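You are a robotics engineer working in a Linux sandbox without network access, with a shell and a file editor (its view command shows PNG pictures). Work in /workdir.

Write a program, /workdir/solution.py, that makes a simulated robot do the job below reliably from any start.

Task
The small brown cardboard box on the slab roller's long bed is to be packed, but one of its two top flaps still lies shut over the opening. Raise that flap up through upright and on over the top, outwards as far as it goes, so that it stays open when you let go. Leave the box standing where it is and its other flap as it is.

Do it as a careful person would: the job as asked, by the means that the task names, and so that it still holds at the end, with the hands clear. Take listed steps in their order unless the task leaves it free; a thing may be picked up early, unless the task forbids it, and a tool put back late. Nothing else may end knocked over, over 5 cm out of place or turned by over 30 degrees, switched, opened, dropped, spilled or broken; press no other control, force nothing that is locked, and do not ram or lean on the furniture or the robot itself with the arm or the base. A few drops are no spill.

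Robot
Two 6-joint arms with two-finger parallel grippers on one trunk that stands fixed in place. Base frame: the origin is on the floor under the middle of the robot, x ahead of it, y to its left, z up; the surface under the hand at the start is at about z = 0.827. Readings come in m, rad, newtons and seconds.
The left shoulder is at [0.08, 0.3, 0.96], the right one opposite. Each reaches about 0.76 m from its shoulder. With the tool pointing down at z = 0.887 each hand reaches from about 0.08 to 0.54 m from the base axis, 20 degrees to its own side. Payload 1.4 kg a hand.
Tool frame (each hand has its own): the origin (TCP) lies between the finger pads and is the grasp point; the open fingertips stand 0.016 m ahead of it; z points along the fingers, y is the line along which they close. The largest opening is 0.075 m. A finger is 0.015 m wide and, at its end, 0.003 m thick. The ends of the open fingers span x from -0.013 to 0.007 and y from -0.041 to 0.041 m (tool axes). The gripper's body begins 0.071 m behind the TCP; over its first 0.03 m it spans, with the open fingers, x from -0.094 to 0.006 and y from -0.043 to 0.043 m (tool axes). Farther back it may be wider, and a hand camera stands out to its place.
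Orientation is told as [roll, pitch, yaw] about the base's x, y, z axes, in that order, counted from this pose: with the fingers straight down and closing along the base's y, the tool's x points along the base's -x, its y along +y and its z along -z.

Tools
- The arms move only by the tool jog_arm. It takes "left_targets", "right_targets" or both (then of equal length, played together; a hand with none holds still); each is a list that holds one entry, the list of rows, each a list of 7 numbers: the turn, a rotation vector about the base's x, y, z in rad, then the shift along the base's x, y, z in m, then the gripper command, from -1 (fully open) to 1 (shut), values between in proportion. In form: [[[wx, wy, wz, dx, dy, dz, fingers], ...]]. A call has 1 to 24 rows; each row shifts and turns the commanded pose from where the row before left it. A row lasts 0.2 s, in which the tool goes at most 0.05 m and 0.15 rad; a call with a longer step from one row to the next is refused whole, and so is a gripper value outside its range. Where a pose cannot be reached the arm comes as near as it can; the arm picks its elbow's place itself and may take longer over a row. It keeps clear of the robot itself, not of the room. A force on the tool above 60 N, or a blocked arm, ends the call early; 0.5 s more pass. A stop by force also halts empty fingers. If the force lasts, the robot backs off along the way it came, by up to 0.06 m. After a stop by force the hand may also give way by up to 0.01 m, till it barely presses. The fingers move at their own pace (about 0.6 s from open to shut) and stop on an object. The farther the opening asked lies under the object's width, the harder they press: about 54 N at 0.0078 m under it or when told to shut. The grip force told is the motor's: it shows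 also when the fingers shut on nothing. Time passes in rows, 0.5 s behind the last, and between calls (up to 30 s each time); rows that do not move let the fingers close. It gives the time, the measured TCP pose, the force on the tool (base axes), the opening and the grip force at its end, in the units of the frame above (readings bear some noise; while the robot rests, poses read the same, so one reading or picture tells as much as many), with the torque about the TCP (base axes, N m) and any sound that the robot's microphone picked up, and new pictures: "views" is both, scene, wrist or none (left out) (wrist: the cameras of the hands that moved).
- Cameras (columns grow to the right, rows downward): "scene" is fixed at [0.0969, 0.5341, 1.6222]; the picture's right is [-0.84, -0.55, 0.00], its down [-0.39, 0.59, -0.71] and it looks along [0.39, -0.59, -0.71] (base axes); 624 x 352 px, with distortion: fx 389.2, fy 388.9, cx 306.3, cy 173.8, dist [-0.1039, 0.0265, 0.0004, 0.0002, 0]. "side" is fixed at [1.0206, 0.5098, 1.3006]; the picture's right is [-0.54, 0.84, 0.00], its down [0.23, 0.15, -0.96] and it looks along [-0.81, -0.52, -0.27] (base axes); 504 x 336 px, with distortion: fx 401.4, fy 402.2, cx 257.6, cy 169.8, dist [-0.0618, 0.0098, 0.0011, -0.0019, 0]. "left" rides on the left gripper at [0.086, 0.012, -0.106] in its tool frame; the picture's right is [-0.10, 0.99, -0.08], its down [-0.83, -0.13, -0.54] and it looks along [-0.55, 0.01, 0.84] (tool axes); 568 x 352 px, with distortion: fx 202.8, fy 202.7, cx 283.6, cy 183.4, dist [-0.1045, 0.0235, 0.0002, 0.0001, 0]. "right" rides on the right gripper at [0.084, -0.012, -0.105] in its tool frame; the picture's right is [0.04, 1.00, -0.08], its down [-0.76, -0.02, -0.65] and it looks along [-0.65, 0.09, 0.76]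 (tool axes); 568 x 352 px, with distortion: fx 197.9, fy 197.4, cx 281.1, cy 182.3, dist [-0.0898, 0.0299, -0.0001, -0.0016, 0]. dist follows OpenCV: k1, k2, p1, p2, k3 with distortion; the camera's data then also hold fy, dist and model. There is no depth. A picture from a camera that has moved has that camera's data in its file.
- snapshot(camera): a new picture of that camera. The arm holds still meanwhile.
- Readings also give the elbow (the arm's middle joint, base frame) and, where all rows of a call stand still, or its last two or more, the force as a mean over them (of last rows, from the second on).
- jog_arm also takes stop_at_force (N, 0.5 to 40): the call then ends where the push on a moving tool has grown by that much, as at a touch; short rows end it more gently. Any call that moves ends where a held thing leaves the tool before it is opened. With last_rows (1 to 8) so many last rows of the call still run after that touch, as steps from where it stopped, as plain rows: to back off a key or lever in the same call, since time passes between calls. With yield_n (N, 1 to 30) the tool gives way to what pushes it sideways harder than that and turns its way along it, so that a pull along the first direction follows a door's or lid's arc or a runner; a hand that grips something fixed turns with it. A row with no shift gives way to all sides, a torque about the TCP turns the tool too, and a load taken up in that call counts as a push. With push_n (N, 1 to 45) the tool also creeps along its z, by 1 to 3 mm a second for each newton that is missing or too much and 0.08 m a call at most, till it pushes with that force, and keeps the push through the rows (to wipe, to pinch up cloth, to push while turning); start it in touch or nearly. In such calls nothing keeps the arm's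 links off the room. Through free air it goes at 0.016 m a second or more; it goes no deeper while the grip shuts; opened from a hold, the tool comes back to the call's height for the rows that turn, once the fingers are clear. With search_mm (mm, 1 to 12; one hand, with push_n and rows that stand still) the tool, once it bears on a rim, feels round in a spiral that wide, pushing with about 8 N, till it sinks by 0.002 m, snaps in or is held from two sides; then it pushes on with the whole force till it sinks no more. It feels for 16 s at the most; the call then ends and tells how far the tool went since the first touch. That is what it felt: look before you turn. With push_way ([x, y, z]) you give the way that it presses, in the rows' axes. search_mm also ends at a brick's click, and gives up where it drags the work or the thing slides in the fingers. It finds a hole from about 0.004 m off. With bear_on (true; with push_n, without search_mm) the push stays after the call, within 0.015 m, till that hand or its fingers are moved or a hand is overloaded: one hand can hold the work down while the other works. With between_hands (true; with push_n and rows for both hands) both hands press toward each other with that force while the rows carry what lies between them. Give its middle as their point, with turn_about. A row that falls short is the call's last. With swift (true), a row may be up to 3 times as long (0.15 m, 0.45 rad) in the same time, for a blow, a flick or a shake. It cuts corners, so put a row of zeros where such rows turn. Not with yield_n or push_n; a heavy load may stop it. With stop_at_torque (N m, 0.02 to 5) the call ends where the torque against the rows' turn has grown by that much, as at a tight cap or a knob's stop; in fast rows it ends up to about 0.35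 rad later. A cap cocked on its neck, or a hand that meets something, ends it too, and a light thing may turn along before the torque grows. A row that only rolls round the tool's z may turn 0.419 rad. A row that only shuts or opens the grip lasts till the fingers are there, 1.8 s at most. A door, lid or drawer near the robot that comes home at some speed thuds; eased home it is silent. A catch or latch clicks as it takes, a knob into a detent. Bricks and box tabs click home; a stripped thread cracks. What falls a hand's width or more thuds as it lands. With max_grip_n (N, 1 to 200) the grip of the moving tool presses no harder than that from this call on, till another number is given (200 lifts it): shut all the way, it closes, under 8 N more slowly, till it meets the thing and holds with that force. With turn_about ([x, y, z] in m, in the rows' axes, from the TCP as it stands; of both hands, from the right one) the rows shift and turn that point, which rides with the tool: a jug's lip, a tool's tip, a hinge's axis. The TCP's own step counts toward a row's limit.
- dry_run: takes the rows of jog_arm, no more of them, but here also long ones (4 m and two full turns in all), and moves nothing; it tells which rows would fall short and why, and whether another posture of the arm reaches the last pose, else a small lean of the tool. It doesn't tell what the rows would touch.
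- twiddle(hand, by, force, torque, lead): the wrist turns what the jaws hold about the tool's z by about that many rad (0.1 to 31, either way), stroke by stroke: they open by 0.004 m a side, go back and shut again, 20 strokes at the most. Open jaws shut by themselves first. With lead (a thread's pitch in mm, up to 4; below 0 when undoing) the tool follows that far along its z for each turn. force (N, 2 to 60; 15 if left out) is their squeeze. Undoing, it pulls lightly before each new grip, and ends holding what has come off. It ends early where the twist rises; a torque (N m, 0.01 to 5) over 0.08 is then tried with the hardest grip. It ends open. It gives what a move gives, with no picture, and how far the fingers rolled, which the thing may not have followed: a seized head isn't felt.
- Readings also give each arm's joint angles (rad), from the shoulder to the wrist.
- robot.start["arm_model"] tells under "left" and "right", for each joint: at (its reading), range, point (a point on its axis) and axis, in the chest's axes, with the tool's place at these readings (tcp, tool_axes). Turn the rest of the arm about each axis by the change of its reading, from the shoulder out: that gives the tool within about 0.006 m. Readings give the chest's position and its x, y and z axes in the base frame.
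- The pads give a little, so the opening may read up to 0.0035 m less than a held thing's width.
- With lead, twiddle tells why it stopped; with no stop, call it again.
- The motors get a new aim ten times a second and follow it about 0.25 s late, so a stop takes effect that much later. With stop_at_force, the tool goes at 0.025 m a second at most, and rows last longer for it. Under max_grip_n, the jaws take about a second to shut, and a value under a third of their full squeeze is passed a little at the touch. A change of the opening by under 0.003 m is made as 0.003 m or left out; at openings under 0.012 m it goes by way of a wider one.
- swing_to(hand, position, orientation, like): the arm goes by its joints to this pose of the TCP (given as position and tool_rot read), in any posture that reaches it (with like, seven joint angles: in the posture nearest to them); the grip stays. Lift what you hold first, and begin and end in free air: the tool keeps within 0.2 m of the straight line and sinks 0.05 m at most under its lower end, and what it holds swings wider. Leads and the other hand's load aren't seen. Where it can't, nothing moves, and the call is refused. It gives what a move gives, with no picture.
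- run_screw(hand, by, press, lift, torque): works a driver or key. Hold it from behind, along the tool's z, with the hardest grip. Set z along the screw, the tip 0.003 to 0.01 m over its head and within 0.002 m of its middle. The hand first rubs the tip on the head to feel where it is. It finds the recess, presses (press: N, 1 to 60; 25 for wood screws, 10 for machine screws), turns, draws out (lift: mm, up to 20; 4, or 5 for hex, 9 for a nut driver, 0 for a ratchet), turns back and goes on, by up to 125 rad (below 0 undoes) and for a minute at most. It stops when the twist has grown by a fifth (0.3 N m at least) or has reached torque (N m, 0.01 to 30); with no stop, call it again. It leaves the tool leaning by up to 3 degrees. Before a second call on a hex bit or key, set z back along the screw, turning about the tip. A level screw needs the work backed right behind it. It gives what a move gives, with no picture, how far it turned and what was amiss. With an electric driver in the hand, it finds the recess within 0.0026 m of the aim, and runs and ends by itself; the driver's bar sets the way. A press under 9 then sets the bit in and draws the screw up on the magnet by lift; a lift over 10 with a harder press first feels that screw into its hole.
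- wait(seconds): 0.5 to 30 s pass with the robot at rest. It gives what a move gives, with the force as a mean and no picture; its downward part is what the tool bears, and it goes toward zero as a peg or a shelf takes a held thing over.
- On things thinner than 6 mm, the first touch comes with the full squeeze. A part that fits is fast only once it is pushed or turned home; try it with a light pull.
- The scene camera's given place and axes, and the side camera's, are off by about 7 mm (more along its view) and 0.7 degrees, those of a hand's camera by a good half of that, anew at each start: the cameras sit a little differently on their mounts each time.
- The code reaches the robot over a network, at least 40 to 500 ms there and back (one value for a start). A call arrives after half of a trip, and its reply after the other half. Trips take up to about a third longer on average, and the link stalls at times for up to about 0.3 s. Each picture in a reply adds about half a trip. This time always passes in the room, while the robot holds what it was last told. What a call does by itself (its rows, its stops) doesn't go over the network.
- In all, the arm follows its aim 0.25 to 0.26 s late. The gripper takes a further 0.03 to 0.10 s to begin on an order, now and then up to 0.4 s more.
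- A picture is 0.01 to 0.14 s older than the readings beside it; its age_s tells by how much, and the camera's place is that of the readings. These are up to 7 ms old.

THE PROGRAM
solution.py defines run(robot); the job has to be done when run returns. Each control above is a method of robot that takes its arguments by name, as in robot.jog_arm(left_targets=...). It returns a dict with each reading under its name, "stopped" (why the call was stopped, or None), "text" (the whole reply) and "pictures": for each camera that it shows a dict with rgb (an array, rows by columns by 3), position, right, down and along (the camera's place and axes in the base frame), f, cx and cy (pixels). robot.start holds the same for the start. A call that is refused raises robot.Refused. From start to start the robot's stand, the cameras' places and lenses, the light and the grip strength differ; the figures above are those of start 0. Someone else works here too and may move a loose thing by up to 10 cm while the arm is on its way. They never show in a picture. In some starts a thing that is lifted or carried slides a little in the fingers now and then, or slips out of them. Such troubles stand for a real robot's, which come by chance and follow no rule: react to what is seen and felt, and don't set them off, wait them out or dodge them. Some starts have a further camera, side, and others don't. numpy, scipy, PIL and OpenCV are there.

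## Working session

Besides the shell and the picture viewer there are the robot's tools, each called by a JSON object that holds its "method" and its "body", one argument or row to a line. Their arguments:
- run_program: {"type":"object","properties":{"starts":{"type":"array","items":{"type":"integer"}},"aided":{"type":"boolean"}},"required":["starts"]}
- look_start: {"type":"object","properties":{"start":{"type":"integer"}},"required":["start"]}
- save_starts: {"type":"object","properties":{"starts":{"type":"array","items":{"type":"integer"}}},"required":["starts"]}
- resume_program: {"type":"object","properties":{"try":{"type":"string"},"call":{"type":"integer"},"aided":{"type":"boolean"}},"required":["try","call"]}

Start 0 reads:
clock: 0.0
left_position: [0.3981, 0.3001, 0.8853]
left_tool_rot: [0.007, -0.004, -0.01]
left_contact_force: [-0.3, 0.4, 0.3]
left_moment: [0.02, 0.0, 0.0]
left_gripper_width: 0.0749
left_gripper_force: 0.0
left_joint angles: [0.003, 0.466, 0.0, 1.627, 1.045, 1.578, -0.005]
left_elbow: [0.199, 0.299, 1.196]
right_position: [0.398, -0.3026, 0.8845]
right_tool_rot: [-0.005, -0.004, 0.002]
right_contact_force: [-0.5, 0.0, -0.2]
right_moment: [-0.03, 0.01, -0.04]
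right_gripper_width: 0.0749
right_gripper_force: 0.1
right_joint angles: [-0.003, 0.468, 0.0, 1.628, 1.042, 1.576, -0.005]
right_elbow: [0.1991, -0.3009, 1.1961]
chest position: [-0.0001, -0.0001, 0.96]
chest axes: [[1.0, 0.0, 0.0], [0.0, 1.0, 0.0], [0.0, 0.0, 1.0]]
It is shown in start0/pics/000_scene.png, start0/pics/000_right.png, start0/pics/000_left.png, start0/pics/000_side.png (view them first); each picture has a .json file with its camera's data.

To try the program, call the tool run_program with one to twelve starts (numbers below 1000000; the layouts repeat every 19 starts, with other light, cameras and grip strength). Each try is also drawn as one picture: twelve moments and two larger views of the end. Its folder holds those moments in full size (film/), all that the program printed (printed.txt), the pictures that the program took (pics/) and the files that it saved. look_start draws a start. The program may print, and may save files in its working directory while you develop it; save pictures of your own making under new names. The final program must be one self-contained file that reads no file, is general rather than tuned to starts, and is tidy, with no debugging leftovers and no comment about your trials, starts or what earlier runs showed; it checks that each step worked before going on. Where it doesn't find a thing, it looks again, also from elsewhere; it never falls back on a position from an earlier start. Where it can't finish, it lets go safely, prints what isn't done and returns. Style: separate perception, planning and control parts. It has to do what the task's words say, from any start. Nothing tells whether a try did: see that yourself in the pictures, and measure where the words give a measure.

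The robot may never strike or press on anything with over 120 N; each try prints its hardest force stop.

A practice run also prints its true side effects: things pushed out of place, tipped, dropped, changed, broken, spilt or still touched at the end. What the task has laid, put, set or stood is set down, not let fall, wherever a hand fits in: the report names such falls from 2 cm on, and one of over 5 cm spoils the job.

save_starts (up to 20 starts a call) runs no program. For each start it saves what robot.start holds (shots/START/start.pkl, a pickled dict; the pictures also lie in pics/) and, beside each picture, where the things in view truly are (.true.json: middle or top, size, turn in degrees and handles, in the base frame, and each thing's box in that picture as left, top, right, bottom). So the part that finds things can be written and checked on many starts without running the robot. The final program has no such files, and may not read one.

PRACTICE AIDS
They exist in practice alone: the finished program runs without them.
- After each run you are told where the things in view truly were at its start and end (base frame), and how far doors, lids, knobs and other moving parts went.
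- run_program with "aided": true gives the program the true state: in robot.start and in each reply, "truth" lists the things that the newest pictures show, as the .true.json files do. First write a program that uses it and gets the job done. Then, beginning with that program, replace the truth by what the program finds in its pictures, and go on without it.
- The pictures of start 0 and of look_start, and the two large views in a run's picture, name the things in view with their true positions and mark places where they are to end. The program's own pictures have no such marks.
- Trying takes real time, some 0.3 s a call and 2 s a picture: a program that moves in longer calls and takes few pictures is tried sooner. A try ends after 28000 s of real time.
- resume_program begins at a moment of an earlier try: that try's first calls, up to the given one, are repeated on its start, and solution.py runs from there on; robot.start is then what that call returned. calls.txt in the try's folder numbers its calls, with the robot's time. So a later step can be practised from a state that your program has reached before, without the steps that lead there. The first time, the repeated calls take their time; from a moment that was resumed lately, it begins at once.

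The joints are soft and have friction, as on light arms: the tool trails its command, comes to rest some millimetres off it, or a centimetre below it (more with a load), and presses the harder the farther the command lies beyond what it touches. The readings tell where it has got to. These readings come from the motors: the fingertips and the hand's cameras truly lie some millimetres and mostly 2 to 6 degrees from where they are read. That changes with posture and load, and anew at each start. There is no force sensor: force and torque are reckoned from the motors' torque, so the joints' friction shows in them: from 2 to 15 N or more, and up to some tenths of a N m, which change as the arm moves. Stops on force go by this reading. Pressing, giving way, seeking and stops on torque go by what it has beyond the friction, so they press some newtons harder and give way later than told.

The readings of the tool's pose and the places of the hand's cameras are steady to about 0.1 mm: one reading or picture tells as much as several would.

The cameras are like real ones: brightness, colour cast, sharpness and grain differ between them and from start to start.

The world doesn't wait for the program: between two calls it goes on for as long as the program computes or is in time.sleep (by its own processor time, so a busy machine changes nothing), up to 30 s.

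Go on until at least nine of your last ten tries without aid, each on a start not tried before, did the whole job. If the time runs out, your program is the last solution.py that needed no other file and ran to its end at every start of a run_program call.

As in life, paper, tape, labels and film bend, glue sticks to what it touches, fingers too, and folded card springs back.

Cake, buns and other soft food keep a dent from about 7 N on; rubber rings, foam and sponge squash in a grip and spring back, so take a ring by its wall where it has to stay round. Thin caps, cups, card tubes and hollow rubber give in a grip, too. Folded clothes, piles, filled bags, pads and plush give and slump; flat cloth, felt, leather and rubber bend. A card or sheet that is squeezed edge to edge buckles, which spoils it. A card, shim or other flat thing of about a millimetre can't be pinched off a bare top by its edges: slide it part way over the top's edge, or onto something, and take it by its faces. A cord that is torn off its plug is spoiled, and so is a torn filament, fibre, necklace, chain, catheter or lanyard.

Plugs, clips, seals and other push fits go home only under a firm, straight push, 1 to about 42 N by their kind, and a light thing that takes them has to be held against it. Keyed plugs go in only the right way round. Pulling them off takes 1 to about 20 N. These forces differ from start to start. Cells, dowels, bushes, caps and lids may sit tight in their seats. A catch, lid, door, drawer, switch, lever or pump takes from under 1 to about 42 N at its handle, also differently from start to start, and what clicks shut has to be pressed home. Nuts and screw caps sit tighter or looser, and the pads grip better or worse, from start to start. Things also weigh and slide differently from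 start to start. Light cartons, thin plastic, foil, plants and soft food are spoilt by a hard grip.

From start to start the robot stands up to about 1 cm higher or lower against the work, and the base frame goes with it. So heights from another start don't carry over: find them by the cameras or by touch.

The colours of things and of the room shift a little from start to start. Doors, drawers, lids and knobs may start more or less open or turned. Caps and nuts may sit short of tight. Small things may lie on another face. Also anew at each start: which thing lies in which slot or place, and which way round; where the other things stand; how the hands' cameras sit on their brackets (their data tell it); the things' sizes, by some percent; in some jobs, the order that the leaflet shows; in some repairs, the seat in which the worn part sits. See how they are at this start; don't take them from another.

```bash
cd /workdir; ls -laR . | head -50; cat start0/pics/*.json
```

```text
.:
total 16
drwxr-xr-x  4 agent agent 4096 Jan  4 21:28 .
drwxr-xr-x 22 root  root  4096 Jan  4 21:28 ..
drwxr-xr-x  2 agent agent 4096 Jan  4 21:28 pics
drwxr-xr-x  3 agent agent 4096 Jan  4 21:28 start0

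./pics:
total 8
drwxr-xr-x 2 agent agent 4096 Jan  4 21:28 .
drwxr-xr-x 4 agent agent 4096 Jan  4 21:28 ..

./start0:
total 12
drwxr-xr-x 3 agent agent 4096 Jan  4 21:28 .
drwxr-xr-x 4 agent agent 4096 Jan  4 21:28 ..
drwxr-xr-x 2 agent agent 4096 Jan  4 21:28 pics

./start0/pics:
total 1068
drwxr-xr-x 2 agent agent   4096 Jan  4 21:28 .
drwxr-xr-x 3 agent agent   4096 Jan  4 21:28 ..
-rw-r--r-- 1 agent agent    273 Jan  1  1970 000_left.json
-rw-r--r-- 1 agent agent 296715 Jan  1  1970 000_left.png
-rw-r--r-- 1 agent agent    279 Jan  1  1970 000_right.json
-rw-r--r-- 1 agent agent 249778 Jan  1  1970 000_right.png
-rw-r--r-- 1 agent agent    277 Jan  1  1970 000_scene.json
-rw-r--r-- 1 agent agent 308121 Jan  1  1970 000_scene.png
-rw-r--r-- 1 agent agent    277 Jan  1  1970 000_side.json
-rw-r--r-- 1 agent agent 204962 Jan  1  1970 000_side.png
{"position": [0.31, 0.3117, 0.9915], "right": [0.1141, 0.9894, 0.0897], "down": [0.8263, -0.1447, 0.5443], "along": [0.5515, 0.012, -0.8341], "f": 202.8, "cx": 283.6, "cy": 183.4, "fy": 202.7, "dist": [-0.1045, 0.0235, 0.0002, 0.0001, 0], "model": "radial", "age_s": 0.124}{"position": [0.3135, -0.3146, 0.9884], "right": [-0.0437, 0.9963, 0.0742], "down": [0.758, -0.0153, 0.6521], "along": [0.6508, 0.0847, -0.7545], "f": 197.9, "cx": 281.1, "cy": 182.3, "fy": 197.4, "dist": [-0.0898, 0.0299, -0.0001, -0.0016, 0], "model": "radial", "age_s": 0.119}{"position": [0.0969, 0.5341, 1.6222], "right": [-0.8362, -0.5484, 0.0], "down": [-0.3875, 0.5909, -0.7076], "along": [0.3881, -0.5917, -0.7066], "f": 389.2, "cx": 306.3, "cy": 173.8, "fy": 388.9, "dist": [-0.1039, 0.0265, 0.0004, 0.0002, 0], "model": "radial", "age_s": 0.132}{"position": [1.0206, 0.5098, 1.3006], "right": [-0.5432, 0.8396, 0.0], "down": [0.2285, 0.1479, -0.9622], "along":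 [-0.8079, -0.5227, -0.2722], "f": 401.4, "cx": 257.6, "cy": 169.8, "fy": 402.2, "dist": [-0.0618, 0.0098, 0.0011, -0.0019, 0], "model": "radial", "age_s": 0.128}
```

View /workdir/start0/pics/000_scene.png

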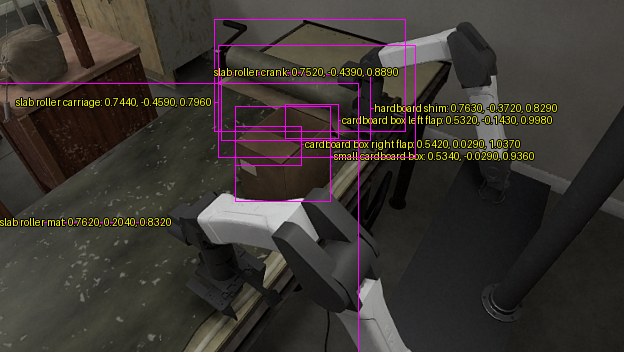

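View /workdir/start0/pics/000_right.png

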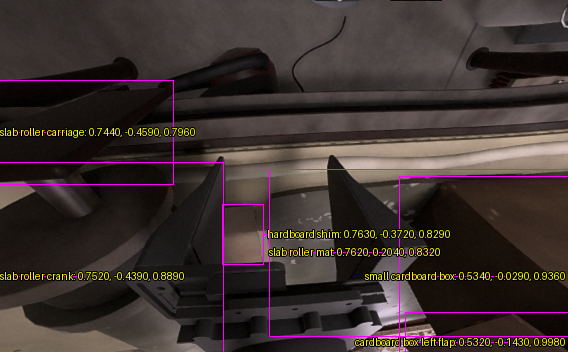

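View /workdir/start0/pics/000_left.png

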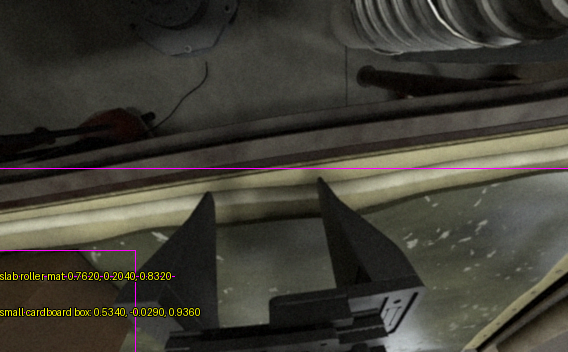

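View /workdir/start0/pics/000_side.png

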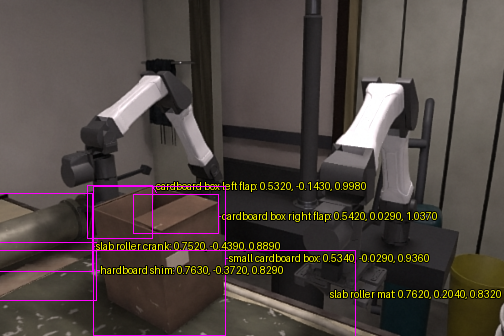

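{"method": "save_starts", "body": {
  "starts": [0,1,2,3,4,5,6,7,8,9,10,11,12,13,14,15,16,17,18,19]
}}

```text
shots/0: start.pkl, pics/000_scene.true.json, pics/000_right.true.json, pics/000_left.true.json, pics/000_side.true.json
shots/1: start.pkl, pics/000_scene.true.json, pics/000_right.true.json, pics/000_left.true.json, pics/000_side.true.json
shots/2: start.pkl, pics/000_scene.true.json, pics/000_right.true.json, pics/000_left.true.json, pics/000_side.true.json
shots/3: start.pkl, pics/000_scene.true.json, pics/000_right.true.json, pics/000_left.true.json, pics/000_side.true.json
shots/4: start.pkl, pics/000_scene.true.json, pics/000_right.true.json, pics/000_left.true.json, pics/000_side.true.json
shots/5: start.pkl, pics/000_scene.true.json, pics/000_right.true.json, pics/000_left.true.json, pics/000_side.true.json
shots/6: start.pkl, pics/000_scene.true.json, pics/000_right.true.json, pics/000_left.true.json, pics/000_side.true.json
shots/7: start.pkl, pics/000_scene.true.json, pics/000_right.true.json, pics/000_left.true.json, pics/000_side.true.json
shots/8: start.pkl, pics/000_scene.true.json, pics/000_right.true.json, pics/000_left.true.json, pics/000_side.true.json
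shots/9: start.pkl, pics/000_scene.true.json, pics/000_right.true.json, pics/000_left.true.json, pics/000_side.true.json
shots/10: start.pkl, pics/000_scene.true.json, pics/000_right.true.json, pics/000_left.true.json, pics/000_side.true.json
shots/11: start.pkl, pics/000_scene.true.json, pics/000_right.true.json, pics/000_left.true.json, pics/000_side.true.json
shots/12: start.pkl, pics/000_scene.true.json, pics/000_right.true.json, pics/000_left.true.json, pics/000_side.true.json
shots/13: start.pkl, pics/000_scene.true.json, pics/000_right.true.json, pics/000_left.true.json, pics/000_side.true.json
shots/14: start.pkl, pics/000_scene.true.json, pics/000_right.true.json, pics/000_left.true.json, pics/000_side.true.json
shots/15: start.pkl, pics/000_scene.true.json, pics/000_right.true.json, pics/000_left.true.json, pics/000_side.true.json
shots/16: start.pkl, pics/000_scene.true.json, pics/000_right.true.json, pics/000_left.true.json, pics/000_side.true.json
shots/17: start.pkl, pics/000_scene.true.json, pics/000_right.true.json, pics/000_left.true.json, pics/000_side.true.json
shots/18: start.pkl, pics/000_scene.true.json, pics/000_right.true.json, pics/000_left.true.json, pics/000_side.true.json
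shots/19: start.pkl, pics/000_scene.true.json, pics/000_right.true.json, pics/000_left.true.json, pics/000_side.true.json
```

```bash
cd /workdir; ls shots/0 shots/0/pics; cat shots/0/pics/000_scene.true.json; nproc; python -c "
import pickle,pprint
d=pickle.load(open('shots/0/start.pkl','rb'))
for k,v in d.items():
    if k=='pictures':
        for c,p in v.items(): print(c,{a:(b if a!='rgb' else b.shape) for a,b in p.items()})
    else: print(k,':',v)
"; python -c "import cv2,scipy,numpy,sys;print(cv2.__version__,scipy.__version__,numpy.__version__,sys.version)"; pip list 2>/dev/null
```

```text
shots/0:
pics
start.pkl

shots/0/pics:
000_left.json
000_left.png
000_left.true.json
000_right.json
000_right.png
000_right.true.json
000_scene.json
000_scene.png
000_scene.true.json
000_side.json
000_side.png
000_side.true.json
{"time_s": 0.0, "things": [{"name": "cardboard box right flap", "centre": [0.542, 0.029, 1.037], "moves": "turns", "axis": [-1.0, 0.05, 0.05], "pivot": [0.543, 0.064, 1.036], "now": -88.0, "shut_open": [-88.0, 165.0], "box": [235, 126, 301, 165]}, {"name": "cardboard box left flap", "centre": [0.532, -0.143, 0.998], "moves": "turns", "axis": [1.0, -0.05, -0.05], "pivot": [0.535, -0.121, 1.036], "now": 150.6, "shut_open": [-88.0, 165.0], "box": [285, 104, 338, 138]}, {"name": "small cardboard box", "centre": [0.534, -0.029, 0.936], "size": [0.182, 0.147, 0.197], "yaw": 87.0, "tilt": 3, "foot_top_z": [0.834, 1.038], "box": [235, 106, 330, 201]}, {"name": "hardboard shim", "centre": [0.763, -0.372, 0.829], "size": [0.091, 0.568, 0.003], "yaw": 90.0, "tilt": 0, "foot_top_z": [0.827, 0.83], "box": [221, 74, 370, 140]}, {"name": "slab roller crank", "centre": [0.752, -0.439, 0.889], "handles": [[1.215, -0.602, 0.918]], "moves": "turns", "axis": [-1.0, -0.01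, 0.0], "pivot": [1.084, -0.433, 0.888], "now": -0.0, "shut_open": [0.0, 1260.0], "box": [214, 19, 405, 131]}, {"name": "slab roller mat", "centre": [0.762, 0.204, 0.832], "corners": [[0.458, 0.719, 0.833], [0.463, -0.308, 0.834], [1.074, -0.311, 0.833], [1.068, 0.717, 0.837]], "top_z": 0.839, "own_corners": [[1.074, -0.311, 0.833], [1.068, 0.717, 0.837], [0.458, 0.719, 0.833], [0.463, -0.308, 0.834]], "lies_open": 1.0, "box": [-18, 83, 358, 364]}, {"name": "slab roller carriage", "centre": [0.744, -0.459, 0.796], "moves": "slides", "axis": [-0.01, 1.0, 0.0], "now": -0.0, "shut_open": [0.0, 1.1], "box": [218, 45, 415, 157]}]}2
stopped : None
text : clock: 0.0
left_position: [0.3981, 0.3001, 0.8853]
left_tool_rot: [0.007, -0.004, -0.01]
left_contact_force: [-0.3, 0.4, 0.3]
left_moment: [0.02, 0.0, 0.0]
left_gripper_width: 0.0749
left_gripper_force: 0.0
left_joint angles: [0.003, 0.466, 0.0, 1.627, 1.045, 1.578, -0.005]
left_elbow: [0.199, 0.299, 1.196]
right_position: [0.398, -0.3026, 0.8845]
right_tool_rot: [-0.005, -0.004, 0.002]
right_contact_force: [-0.5, 0.0, -0.2]
right_moment: [-0.03, 0.01, -0.04]
right_gripper_width: 0.0749
right_gripper_force: 0.1
right_joint angles: [-0.003, 0.468, 0.0, 1.628, 1.042, 1.576, -0.005]
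right_elbow: [0.1991, -0.3009, 1.1961]
chest position: [-0.0001, -0.0001, 0.96]
chest axes: [[1.0, 0.0, 0.0], [0.0, 1.0, 0.0], [0.0, 0.0, 1.0]]
clock : 0.0
left_position : [0.3981, 0.3001, 0.8853]
left_tool_rot : [0.007, -0.004, -0.01]
left_contact_force : [-0.3, 0.4, 0.3]
left_moment : [0.02, 0.0, 0.0]
left_gripper_width : 0.0749
left_gripper_force : 0.0
left_joint angles : [0.003, 0.466, 0.0, 1.627, 1.045, 1.578, -0.005]
left_elbow : [0.199, 0.299, 1.196]
right_position : [0.398, -0.3026, 0.8845]
right_tool_rot : [-0.005, -0.004, 0.002]
right_contact_force : [-0.5, 0.0, -0.2]
right_moment : [-0.03, 0.01, -0.04]
right_gripper_width : 0.0749
right_gripper_force : 0.1
right_joint angles : [-0.003, 0.468, 0.0, 1.628, 1.042, 1.576, -0.005]
right_elbow : [0.1991, -0.3009, 1.1961]
chest position : [-0.0001, -0.0001, 0.96]
chest axes : [[1.0, 0.0, 0.0], [0.0, 1.0, 0.0], [0.0, 0.0, 1.0]]
scene {'position': array([0.0969, 0.5341, 1.6222]), 'right': array([-0.8362, -0.5484,  0.    ]), 'down': array([-0.3875,  0.5909, -0.7076]), 'along': array([ 0.3881, -0.5917, -0.7066]), 'f': 389.2, 'cx': 306.3, 'cy': 173.8, 'fy': 388.9, 'dist': array([-0.1039,  0.0265,  0.0004,  0.0002,  0.    ]), 'model': 'radial', 'age_s': 0.132, 'rgb': (352, 624, 3)}
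right {'position': array([ 0.3135, -0.3146,  0.9884]), 'right': array([-0.0437,  0.9963,  0.0742]), 'down': array([ 0.758 , -0.0153,  0.6521]), 'along': array([ 0.6508,  0.0847, -0.7545]), 'f': 197.9, 'cx': 281.1, 'cy': 182.3, 'fy': 197.4, 'dist': array([-0.0898,  0.0299, -0.0001, -0.0016,  0.    ]), 'model': 'radial', 'age_s': 0.119, 'rgb': (352, 568, 3)}
left {'position': array([0.31  , 0.3117, 0.9915]), 'right': array([0.1141, 0.9894, 0.0897]), 'down': array([ 0.8263, -0.1447,  0.5443]), 'along': array([ 0.5515,  0.012 , -0.8341]), 'f': 202.8, 'cx': 283.6, 'cy': 183.4, 'fy': 202.7, 'dist': array([-1.045e-01,  2.350e-02,  2.000e-04,  1.000e-04,  0.000e+00]), 'model': 'radial', 'age_s': 0.124, 'rgb': (352, 568, 3)}
side {'position': array([1.0206, 0.5098, 1.3006]), 'right': array([-0.5432,  0.8396,  0.    ]), 'down': array([ 0.2285,  0.1479, -0.9622]), 'along': array([-0.8079, -0.5227, -0.2722]), 'f': 401.4, 'cx': 257.6, 'cy': 169.8, 'fy': 402.2, 'dist': array([-0.0618,  0.0098,  0.0011, -0.0019,  0.    ]), 'model': 'radial', 'age_s': 0.128, 'rgb': (336, 504, 3)}
arm_model : {'left': {'at': [0.00401, 0.46583, 0.0, 1.6263, 1.0451, 1.57848, -0.00593], 'range': [[-2.58309, 3.01942], [-1.53589, 2.05949], [0.0, 0.0], [0.03491, 3.05433], [-1.53589, 1.53589], [0.03491, 3.10669], [-2.05949, 2.05949]], 'point': [[0.06, 0.3, -0.0409], [0.08, 0.2999, 0.0], [0.08, 0.2999, 0.0], [0.1986, 0.2994, 0.2359], [0.4409, 0.2984, 0.1659], [0.4807, 0.2983, 0.092], [0.4414, 0.2987, 0.0566]], 'axis': [[0.0, 0.0, -1.0], [0.004, 1.0, 0.0], [0.0, 0.0, 0.0], [0.004, 1.0, 0.0], [0.004, 1.0, 0.0], [1.0, -0.004, 0.0042], [-0.0043, -0.0077, 1.0]], 'slides': [False, False, False, False, False, False, False], 'tcp': [0.398, 0.3002, -0.0746], 'tool_axes': [[-0.9999, 0.01, -0.0042], [0.01, 0.9999, 0.0077],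 [0.0043, 0.0077, -1.0]]}, 'right': {'at': [-0.00401, 0.46705, 0.0, 1.62926, 1.04126, 1.5769, -0.00576], 'range': [[-2.58309, 3.01942], [-1.53589, 2.05949], [0.0, 0.0], [0.03491, 3.05433], [-1.53589, 1.53589], [0.03491, 3.10669], [-2.05949, 2.05949]], 'point': [[0.06, -0.3, -0.0409], [0.08, -0.3001, 0.0], [0.08, -0.3001, 0.0], [0.1989, -0.3005, 0.2357], [0.4409, -0.3015, 0.1647], [0.4807, -0.3017, 0.0909], [0.4413, -0.3018, 0.0554]], 'axis': [[0.0, 0.0, 1.0], [0.004, 1.0, 0.0], [0.0, 0.0, 0.0], [0.004, 1.0, 0.0], [0.004, 1.0, 0.0], [-1.0, 0.004, -0.004], [0.004, -0.0061, -1.0]], 'slides': [False, False, False, False, False, False, False], 'tcp': [0.3979, -0.3026, -0.0757], 'tool_axes': [[-1.0, -0.0017, -0.004], [-0.0017, 1.0, -0.0061], [0.004, -0.0061, -1.0]]}}
4.12.0 1.16.1 2.3.5 3.13.15 (main, Aug  5 2026, 12:25:43) [GCC 15.3.0]
```

```bash
cd /workdir; cat > summ.py <<'E'
import json,glob,sys,pickle,os
for s in sorted(int(x) for x in os.listdir('shots')):
    T={}
    for f in glob.glob(f'shots/{s}/pics/*.true.json'):
        for t in json.load(open(f))['things']: T[t['name']]=t
    d=pickle.load(open(f'shots/{s}/start.pkl','rb'))
    print(s,list(d['pictures']),'L',d['left_position'],'R',d['right_position'],'scene',d['pictures']['scene']['position'], d['pictures']['scene']['rgb'].shape,'side',d['pictures'].get('side',{}).get('position'))
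    for n,t in sorted(T.items()):
        if 'cardboard' in n: print('   ',{k:v for k,v in t.items() if k not in('box','moves')})
    print('    others',[n for n in T if 'cardboard' not in n])
E
python summ.py
cat > mont.py <<'E'
import cv2,numpy as np,pickle,sys
for cam in ['scene','side']:
    ims=[]
    for s in range(20):
        d=pickle.load(open(f'shots/{s}/start.pkl','rb'))
        im=d['pictures'][cam]['rgb'][:,:,::-1]
        im=(255*(im/255.)**0.7).astype(np.uint8)
        im=cv2.resize(im,(500,300)); cv2.putText(im,str(s),(5,20),0,0.7,(0,255,255),2)
        ims.append(im)
    cv2.imwrite(f'm_{cam}.png',np.vstack([np.hstack(ims[i*4:i*4+4]) for i in range(5)]))
E
python mont.py
```

```text
0 ['scene', 'right', 'left', 'side'] L [0.3981, 0.3001, 0.8853] R [0.398, -0.3026, 0.8845] scene [0.0969 0.5341 1.6222] (352, 624, 3) side [1.0206 0.5098 1.3006]
    {'name': 'cardboard box left flap', 'centre': [0.532, -0.143, 0.998], 'axis': [1.0, -0.05, -0.05], 'pivot': [0.535, -0.121, 1.036], 'now': 150.6, 'shut_open': [-88.0, 165.0]}
    {'name': 'cardboard box right flap', 'centre': [0.542, 0.029, 1.037], 'axis': [-1.0, 0.05, 0.05], 'pivot': [0.543, 0.064, 1.036], 'now': -88.0, 'shut_open': [-88.0, 165.0]}
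    {'name': 'small cardboard box', 'centre': [0.534, -0.029, 0.936], 'size': [0.182, 0.147, 0.197], 'yaw': 87.0, 'tilt': 3, 'foot_top_z': [0.834, 1.038]}
    others ['hardboard shim', 'slab roller crank', 'slab roller mat', 'slab roller carriage']
1 ['scene', 'right', 'left', 'side'] L [0.3993, 0.3009, 0.8856] R [0.3973, -0.3011, 0.8841] scene [ 0.0956 -0.7164  1.9686] (352, 624, 3) side [1.2263 0.0909 1.2222]
    {'name': 'cardboard box left flap', 'centre': [0.545, -0.111, 1.003], 'axis': [1.0, 0.05, -0.04], 'pivot': [0.545, -0.088, 1.045], 'now': 151.0, 'shut_open': [-88.0, 165.0]}
    {'name': 'cardboard box right flap', 'centre': [0.537, 0.074, 1.046], 'axis': [-1.0, -0.05, 0.04], 'pivot': [0.534, 0.112, 1.045], 'now': -88.0, 'shut_open': [-88.0, 165.0]}
    {'name': 'small cardboard box', 'centre': [0.535, 0.012, 0.937], 'size': [0.195, 0.158, 0.211], 'yaw': 93.0, 'tilt': 2, 'foot_top_z': [0.828, 1.046]}
    others ['slab roller mat', 'slab roller crank', 'hardboard shim', 'slab roller carriage']
2 ['scene', 'right', 'left', 'side'] L [0.3983, 0.3001, 0.892] R [0.399, -0.2997, 0.8854] scene [ 1.1849 -0.0597  1.4967] (352, 624, 3) side [0.9939 0.5891 1.3048]
    {'name': 'cardboard box left flap', 'centre': [0.574, -0.187, 0.987], 'axis': [0.99, -0.13, -0.05], 'pivot': [0.578, -0.167, 1.024], 'now': 150.5, 'shut_open': [-88.0, 165.0]}
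    {'name': 'cardboard box right flap', 'centre': [0.597, -0.023, 1.025], 'axis': [-0.99, 0.13, 0.05], 'pivot': [0.601, 0.011, 1.024], 'now': -88.0, 'shut_open': [-88.0, 165.0]}
    {'name': 'small cardboard box', 'centre': [0.585, -0.078, 0.928], 'size': [0.175, 0.142, 0.189], 'yaw': 83.0, 'tilt': 3, 'foot_top_z': [0.83, 1.026]}
    others ['hardboard shim', 'slab roller crank', 'slab roller carriage']
3 ['scene', 'right', 'left', 'side'] L [0.3983, 0.3009, 0.8874] R [0.3981, -0.3023, 0.8856] scene [0.059  0.7874 1.8879] (352, 624, 3) side [1.1915 0.0368 1.268 ]
    {'name': 'cardboard box left flap', 'centre': [0.484, -0.228, 1.001], 'axis': [0.99, -0.16, -0.05], 'pivot': [0.489, -0.207, 1.038], 'now': 150.5, 'shut_open': [-88.0, 165.0]}
    {'name': 'cardboard box right flap', 'centre': [0.513, -0.064, 1.039], 'axis': [-0.99, 0.16, 0.05], 'pivot': [0.519, -0.03, 1.038], 'now': -88.0, 'shut_open': [-88.0, 165.0]}
    {'name': 'small cardboard box', 'centre': [0.499, -0.118, 0.941], 'size': [0.176, 0.142, 0.19], 'yaw': 81.0, 'tilt': 3, 'foot_top_z': [0.843, 1.039]}
    others ['hardboard shim', 'slab roller crank', 'slab roller carriage', 'slab roller mat']
4 ['scene', 'right', 'left', 'side'] L [0.3995, 0.2991, 0.8843] R [0.3086, -0.298, 0.8833] scene [-0.1458  0.7245  1.8558] (352, 624, 3) side [1.1022 0.389  1.2491]
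    {'name': 'cardboard box left flap', 'centre': [0.5, -0.255, 1.005], 'axis': [1.0, -0.06, -0.04], 'pivot': [0.503, -0.232, 1.046], 'now': 150.7, 'shut_open': [-88.0, 165.0]}
    {'name': 'cardboard box right flap', 'centre': [0.513, -0.072, 1.048], 'axis': [-1.0, 0.06, 0.04], 'pivot': [0.515, -0.035, 1.046], 'now': -88.0, 'shut_open': [-88.0, 165.0]}
    {'name': 'small cardboard box', 'centre': [0.505, -0.133, 0.94], 'size': [0.193, 0.157, 0.209], 'yaw': 86.0, 'tilt': 2, 'foot_top_z': [0.832, 1.048]}
    others ['slab roller mat']
5 ['scene', 'right', 'left', 'side'] L [0.398, 0.3028, 0.8855] R [0.3972, -0.3006, 0.8843] scene [0.2687 0.4796 1.737 ] (352, 624, 3) side [1.1298 0.4114 1.2921]
    {'name': 'cardboard box left flap', 'centre': [0.573, -0.115, 0.988], 'axis': [1.0, 0.05, -0.05], 'pivot': [0.574, -0.094, 1.025], 'now': 150.5, 'shut_open': [-88.0, 165.0]}
    {'name': 'cardboard box right flap', 'centre': [0.567, 0.05, 1.026], 'axis': [-1.0, -0.05, 0.05], 'pivot': [0.565, 0.084, 1.025], 'now': -88.0, 'shut_open': [-88.0, 165.0]}
    {'name': 'small cardboard box', 'centre': [0.565, -0.006, 0.929], 'size': [0.175, 0.142, 0.189], 'yaw': 93.0, 'tilt': 3, 'foot_top_z': [0.831, 1.027]}
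    others ['slab roller mat', 'slab roller crank', 'hardboard shim', 'slab roller carriage']
6 ['scene', 'right', 'left', 'side'] L [0.3978, 0.2985, 0.8859] R [0.3965, -0.3029, 0.8841] scene [-0.0046  0.4631  1.6081] (352, 624, 3) side [0.9736 0.5319 1.2952]
    {'name': 'cardboard box left flap', 'centre': [0.528, -0.128, 0.981], 'axis': [1.0, 0.03, -0.05], 'pivot': [0.529, -0.107, 1.017], 'now': 150.4, 'shut_open': [-88.0, 165.0]}
    {'name': 'cardboard box right flap', 'centre': [0.525, 0.035, 1.018], 'axis': [-1.0, -0.03, 0.05], 'pivot': [0.524, 0.068, 1.017], 'now': -88.0, 'shut_open': [-88.0, 165.0]}
    {'name': 'small cardboard box', 'centre': [0.522, -0.02, 0.923], 'size': [0.172, 0.139, 0.185], 'yaw': 92.0, 'tilt': 3, 'foot_top_z': [0.827, 1.019]}
    others ['slab roller mat', 'hardboard shim', 'slab roller crank', 'slab roller carriage']
7 ['scene', 'right', 'left', 'side'] L [0.3941, 0.3005, 0.8913] R [0.3985, -0.303, 0.8846] scene [-0.0244 -0.5334  2.0203] (352, 624, 3) side [ 1.231  -0.0737  1.337 ]
    {'name': 'cardboard box left flap', 'centre': [0.57, -0.14, 0.995], 'axis': [1.0, -0.02, -0.05], 'pivot': [0.573, -0.119, 1.032], 'now': 150.5, 'shut_open': [-88.0, 165.0]}
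    {'name': 'cardboard box right flap', 'centre': [0.575, 0.026, 1.033], 'axis': [-1.0, 0.02, 0.05], 'pivot': [0.575, 0.06, 1.032], 'now': -88.0, 'shut_open': [-88.0, 165.0]}
    {'name': 'small cardboard box', 'centre': [0.569, -0.03, 0.935], 'size': [0.176, 0.142, 0.19], 'yaw': 89.0, 'tilt': 3, 'foot_top_z': [0.837, 1.034]}
    others ['slab roller mat', 'hardboard shim', 'slab roller crank', 'slab roller carriage']
8 ['scene', 'right', 'left', 'side'] L [0.394, 0.299, 0.8896] R [0.3084, -0.2969, 0.8841] scene [-0.021   0.5297  2.0602] (352, 624, 3) side [ 1.5425 -0.2854  1.3582]
    {'name': 'cardboard box left flap', 'centre': [0.515, -0.256, 1.009], 'axis': [0.99, -0.14, -0.04], 'pivot': [0.52, -0.234, 1.051], 'now': 151.3, 'shut_open': [-88.0, 165.0]}
    {'name': 'cardboard box right flap', 'centre': [0.543, -0.073, 1.052], 'axis': [-0.99, 0.14, 0.04], 'pivot': [0.548, -0.035, 1.05], 'now': -88.0, 'shut_open': [-88.0, 165.0]}
    {'name': 'small cardboard box', 'centre': [0.53, -0.134, 0.942], 'size': [0.196, 0.159, 0.212], 'yaw': 82.0, 'tilt': 2, 'foot_top_z': [0.833, 1.052]}
    others ['slab roller mat']
9 ['scene', 'right', 'left', 'side'] L [0.398, 0.3008, 0.8868] R [0.3946, -0.2998, 0.8854] scene [ 0.129  -0.5631  1.6118] (352, 624, 3) side [ 1.1387 -0.2287  1.3975]
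    {'name': 'cardboard box left flap', 'centre': [0.52, -0.207, 1.0], 'axis': [0.99, -0.1, -0.05], 'pivot': [0.524, -0.186, 1.037], 'now': 150.5, 'shut_open': [-88.0, 165.0]}
    {'name': 'cardboard box right flap', 'centre': [0.539, -0.041, 1.038], 'axis': [-0.99, 0.1, 0.05], 'pivot': [0.542, -0.006, 1.037], 'now': -88.0, 'shut_open': [-88.0, 165.0]}
    {'name': 'small cardboard box', 'centre': [0.528, -0.096, 0.94], 'size': [0.177, 0.143, 0.191], 'yaw': 84.0, 'tilt': 3, 'foot_top_z': [0.841, 1.039]}
    others ['hardboard shim', 'slab roller crank', 'slab roller carriage', 'slab roller mat']
10 ['scene', 'right', 'left', 'side'] L [0.3963, 0.2983, 0.8844] R [0.3991, -0.302, 0.8754] scene [ 0.305  -0.523   1.7337] (352, 624, 3) side [ 1.5056 -0.2115  1.392 ]
    {'name': 'cardboard box left flap', 'centre': [0.485, -0.234, 1.011], 'axis': [0.99, -0.12, -0.04], 'pivot': [0.49, -0.211, 1.052], 'now': 150.8, 'shut_open': [-88.0, 165.0]}
    {'name': 'cardboard box right flap', 'centre': [0.51, -0.051, 1.053], 'axis': [-0.99, 0.12, 0.04], 'pivot': [0.515, -0.014, 1.052], 'now': -88.0, 'shut_open': [-88.0, 165.0]}
    {'name': 'small cardboard box', 'centre': [0.498, -0.112, 0.945], 'size': [0.194, 0.158, 0.21], 'yaw': 83.0, 'tilt': 2, 'foot_top_z': [0.837, 1.053]}
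    others ['hardboard shim', 'slab roller crank', 'slab roller carriage', 'slab roller mat']
11 ['scene', 'right', 'left', 'side'] L [0.3968, 0.3, 0.8852] R [0.3752, -0.4057, 0.8846] scene [ 0.0929 -0.468   1.8012] (352, 624, 3) side [1.202  0.1846 1.2407]
    {'name': 'cardboard box left flap', 'centre': [0.48, -0.271, 1.003], 'axis': [0.99, -0.14, -0.04], 'pivot': [0.484, -0.248, 1.045], 'now': 151.0, 'shut_open': [-88.0, 165.0]}
    {'name': 'cardboard box right flap', 'centre': [0.507, -0.088, 1.046], 'axis': [-0.99, 0.14, 0.04], 'pivot': [0.512, -0.051, 1.045], 'now': -88.0, 'shut_open': [-88.0, 165.0]}
    {'name': 'small cardboard box', 'centre': [0.494, -0.149, 0.937], 'size': [0.195, 0.158, 0.211], 'yaw': 82.0, 'tilt': 2, 'foot_top_z': [0.828, 1.046]}
    others ['hardboard shim', 'slab roller crank', 'slab roller carriage', 'slab roller mat']
12 ['scene', 'right', 'left', 'side'] L [0.3988, 0.2998, 0.8842] R [0.3974, -0.2995, 0.8843] scene [ 0.1905 -0.7298  1.9647] (352, 624, 3) side [ 1.1633 -0.3044  1.3279]
    {'name': 'cardboard box left flap', 'centre': [0.564, -0.144, 0.989], 'axis': [1.0, -0.01, -0.05], 'pivot': [0.566, -0.122, 1.027], 'now': 150.5, 'shut_open': [-88.0, 165.0]}
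    {'name': 'cardboard box right flap', 'centre': [0.568, 0.026, 1.028], 'axis': [-1.0, 0.01, 0.05], 'pivot': [0.568, 0.061, 1.027], 'now': -88.0, 'shut_open': [-88.0, 165.0]}
    {'name': 'small cardboard box', 'centre': [0.563, -0.031, 0.928], 'size': [0.18, 0.146, 0.194], 'yaw': 89.0, 'tilt': 3, 'foot_top_z': [0.828, 1.029]}
    others ['slab roller mat', 'hardboard shim', 'slab roller crank', 'slab roller carriage']
13 ['scene', 'right', 'left', 'side'] L [0.397, 0.2995, 0.8859] R [0.3974, -0.3011, 0.885] scene [0.1187 0.5202 1.6524] (352, 624, 3) side [ 1.2149 -0.2803  1.236 ]
    {'name': 'cardboard box left flap', 'centre': [0.552, -0.206, 1.011], 'axis': [0.99, -0.1, -0.04], 'pivot': [0.556, -0.183, 1.053], 'now': 151.4, 'shut_open': [-88.0, 165.0]}
    {'name': 'cardboard box right flap', 'centre': [0.572, -0.021, 1.054], 'axis': [-0.99, 0.1, 0.04], 'pivot': [0.576, 0.017, 1.053], 'now': -88.0, 'shut_open': [-88.0, 165.0]}
    {'name': 'small cardboard box', 'centre': [0.561, -0.083, 0.944], 'size': [0.197, 0.16, 0.213], 'yaw': 84.0, 'tilt': 2, 'foot_top_z': [0.834, 1.054]}
    others ['hardboard shim', 'slab roller crank', 'slab roller carriage', 'slab roller mat']
14 ['scene', 'right', 'left', 'side'] L [0.3967, 0.3026, 0.8908] R [0.3968, -0.3023, 0.8741] scene [0.8733 0.2357 1.7492] (352, 624, 3) side [1.2462 0.0106 1.2762]
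    {'name': 'cardboard box left flap', 'centre': [0.555, -0.22, 0.989], 'axis': [1.0, -0.09, -0.04], 'pivot': [0.558, -0.198, 1.027], 'now': 150.5, 'shut_open': [-88.0, 165.0]}
    {'name': 'cardboard box right flap', 'centre': [0.572, -0.049, 1.028], 'axis': [-1.0, 0.09, 0.04], 'pivot': [0.575, -0.014, 1.027], 'now': -88.0, 'shut_open': [-88.0, 165.0]}
    {'name': 'small cardboard box', 'centre': [0.562, -0.106, 0.927], 'size': [0.182, 0.147, 0.196], 'yaw': 85.0, 'tilt': 3, 'foot_top_z': [0.825, 1.028]}
    others ['hardboard shim', 'slab roller crank', 'slab roller carriage', 'slab roller mat']
15 ['scene', 'right', 'left', 'side'] L [0.3957, 0.2974, 0.8851] R [0.3991, -0.2976, 0.8843] scene [-0.0328  0.8267  1.7746] (352, 624, 3) side [1.0936 0.437  1.3774]
    {'name': 'cardboard box left flap', 'centre': [0.577, -0.097, 0.997], 'axis': [1.0, 0.05, -0.04], 'pivot': [0.578, -0.075, 1.036], 'now': 150.6, 'shut_open': [-88.0, 165.0]}
    {'name': 'cardboard box right flap', 'centre': [0.571, 0.076, 1.037], 'axis': [-1.0, -0.05, 0.04], 'pivot': [0.569, 0.112, 1.036], 'now': -88.0, 'shut_open': [-88.0, 165.0]}
    {'name': 'small cardboard box', 'centre': [0.569, 0.018, 0.935], 'size': [0.184, 0.149, 0.198], 'yaw': 93.0, 'tilt': 3, 'foot_top_z': [0.832, 1.037]}
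    others ['slab roller mat', 'slab roller crank', 'hardboard shim', 'slab roller carriage']
16 ['scene', 'right', 'left', 'side'] L [0.3977, 0.299, 0.8852] R [0.3949, -0.3018, 0.8834] scene [0.1799 0.5019 1.6903] (352, 624, 3) side [ 1.1035 -0.3885  1.3991]
    {'name': 'cardboard box left flap', 'centre': [0.544, -0.212, 1.0], 'axis': [0.99, -0.11, -0.04], 'pivot': [0.548, -0.19, 1.041], 'now': 151.0, 'shut_open': [-88.0, 165.0]}
    {'name': 'cardboard box right flap', 'centre': [0.565, -0.029, 1.043], 'axis': [-0.99, 0.11, 0.04], 'pivot': [0.569, 0.008, 1.041], 'now': -88.0, 'shut_open': [-88.0, 165.0]}
    {'name': 'small cardboard box', 'centre': [0.554, -0.09, 0.934], 'size': [0.195, 0.158, 0.211], 'yaw': 84.0, 'tilt': 2, 'foot_top_z': [0.825, 1.043]}
    others ['hardboard shim', 'slab roller crank', 'slab roller carriage', 'slab roller mat']
17 ['scene', 'right', 'left', 'side'] L [0.3965, 0.2994, 0.8858] R [0.3947, -0.2967, 0.8857] scene [ 0.0731 -0.4688  1.6569] (352, 624, 3) side [ 1.1152 -0.2783  1.4247]
    {'name': 'cardboard box left flap', 'centre': [0.535, -0.209, 0.995], 'axis': [1.0, -0.08, -0.05], 'pivot': [0.538, -0.188, 1.033], 'now': 150.5, 'shut_open': [-88.0, 165.0]}
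    {'name': 'cardboard box right flap', 'centre': [0.549, -0.042, 1.034], 'axis': [-1.0, 0.08, 0.05], 'pivot': [0.552, -0.007, 1.033], 'now': -88.0, 'shut_open': [-88.0, 165.0]}
    {'name': 'small cardboard box', 'centre': [0.541, -0.097, 0.935], 'size': [0.178, 0.144, 0.192], 'yaw': 86.0, 'tilt': 3, 'foot_top_z': [0.836, 1.034]}
    others ['hardboard shim', 'slab roller crank', 'slab roller mat', 'slab roller carriage']
18 ['scene', 'right', 'left', 'side'] L [0.3973, 0.2993, 0.8856] R [0.3979, -0.3009, 0.8844] scene [0.2118 0.5476 1.673 ] (352, 624, 3) side [ 1.5665 -0.0229  1.3856]
    {'name': 'cardboard box left flap', 'centre': [0.555, -0.113, 1.005], 'axis': [1.0, 0.04, -0.05], 'pivot': [0.556, -0.092, 1.043], 'now': 150.5, 'shut_open': [-88.0, 165.0]}
    {'name': 'cardboard box right flap', 'centre': [0.551, 0.058, 1.044], 'axis': [-1.0, -0.04, 0.05], 'pivot': [0.55, 0.094, 1.043], 'now': -88.0, 'shut_open': [-88.0, 165.0]}
    {'name': 'small cardboard box', 'centre': [0.548, 0.001, 0.943], 'size': [0.181, 0.147, 0.196], 'yaw': 92.0, 'tilt': 3, 'foot_top_z': [0.842, 1.045]}
    others ['slab roller mat', 'hardboard shim', 'slab roller crank', 'slab roller carriage']
19 ['scene', 'right', 'left', 'side'] L [0.3976, 0.3001, 0.8852] R [0.3982, -0.3017, 0.8842] scene [ 0.2218 -0.4612  1.7419] (352, 624, 3) side [ 1.1244 -0.3391  1.3258]
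    {'name': 'cardboard box left flap', 'centre': [0.532, -0.143, 0.998], 'axis': [1.0, -0.05, -0.05], 'pivot': [0.535, -0.121, 1.036], 'now': 150.6, 'shut_open': [-88.0, 165.0]}
    {'name': 'cardboard box right flap', 'centre': [0.542, 0.029, 1.037], 'axis': [-1.0, 0.05, 0.05], 'pivot': [0.543, 0.064, 1.036], 'now': -88.0, 'shut_open': [-88.0, 165.0]}
    {'name': 'small cardboard box', 'centre': [0.534, -0.029, 0.936], 'size': [0.182, 0.147, 0.197], 'yaw': 87.0, 'tilt': 3, 'foot_top_z': [0.834, 1.038]}
    others ['hardboard shim', 'slab roller crank', 'slab roller mat', 'slab roller carriage']
```

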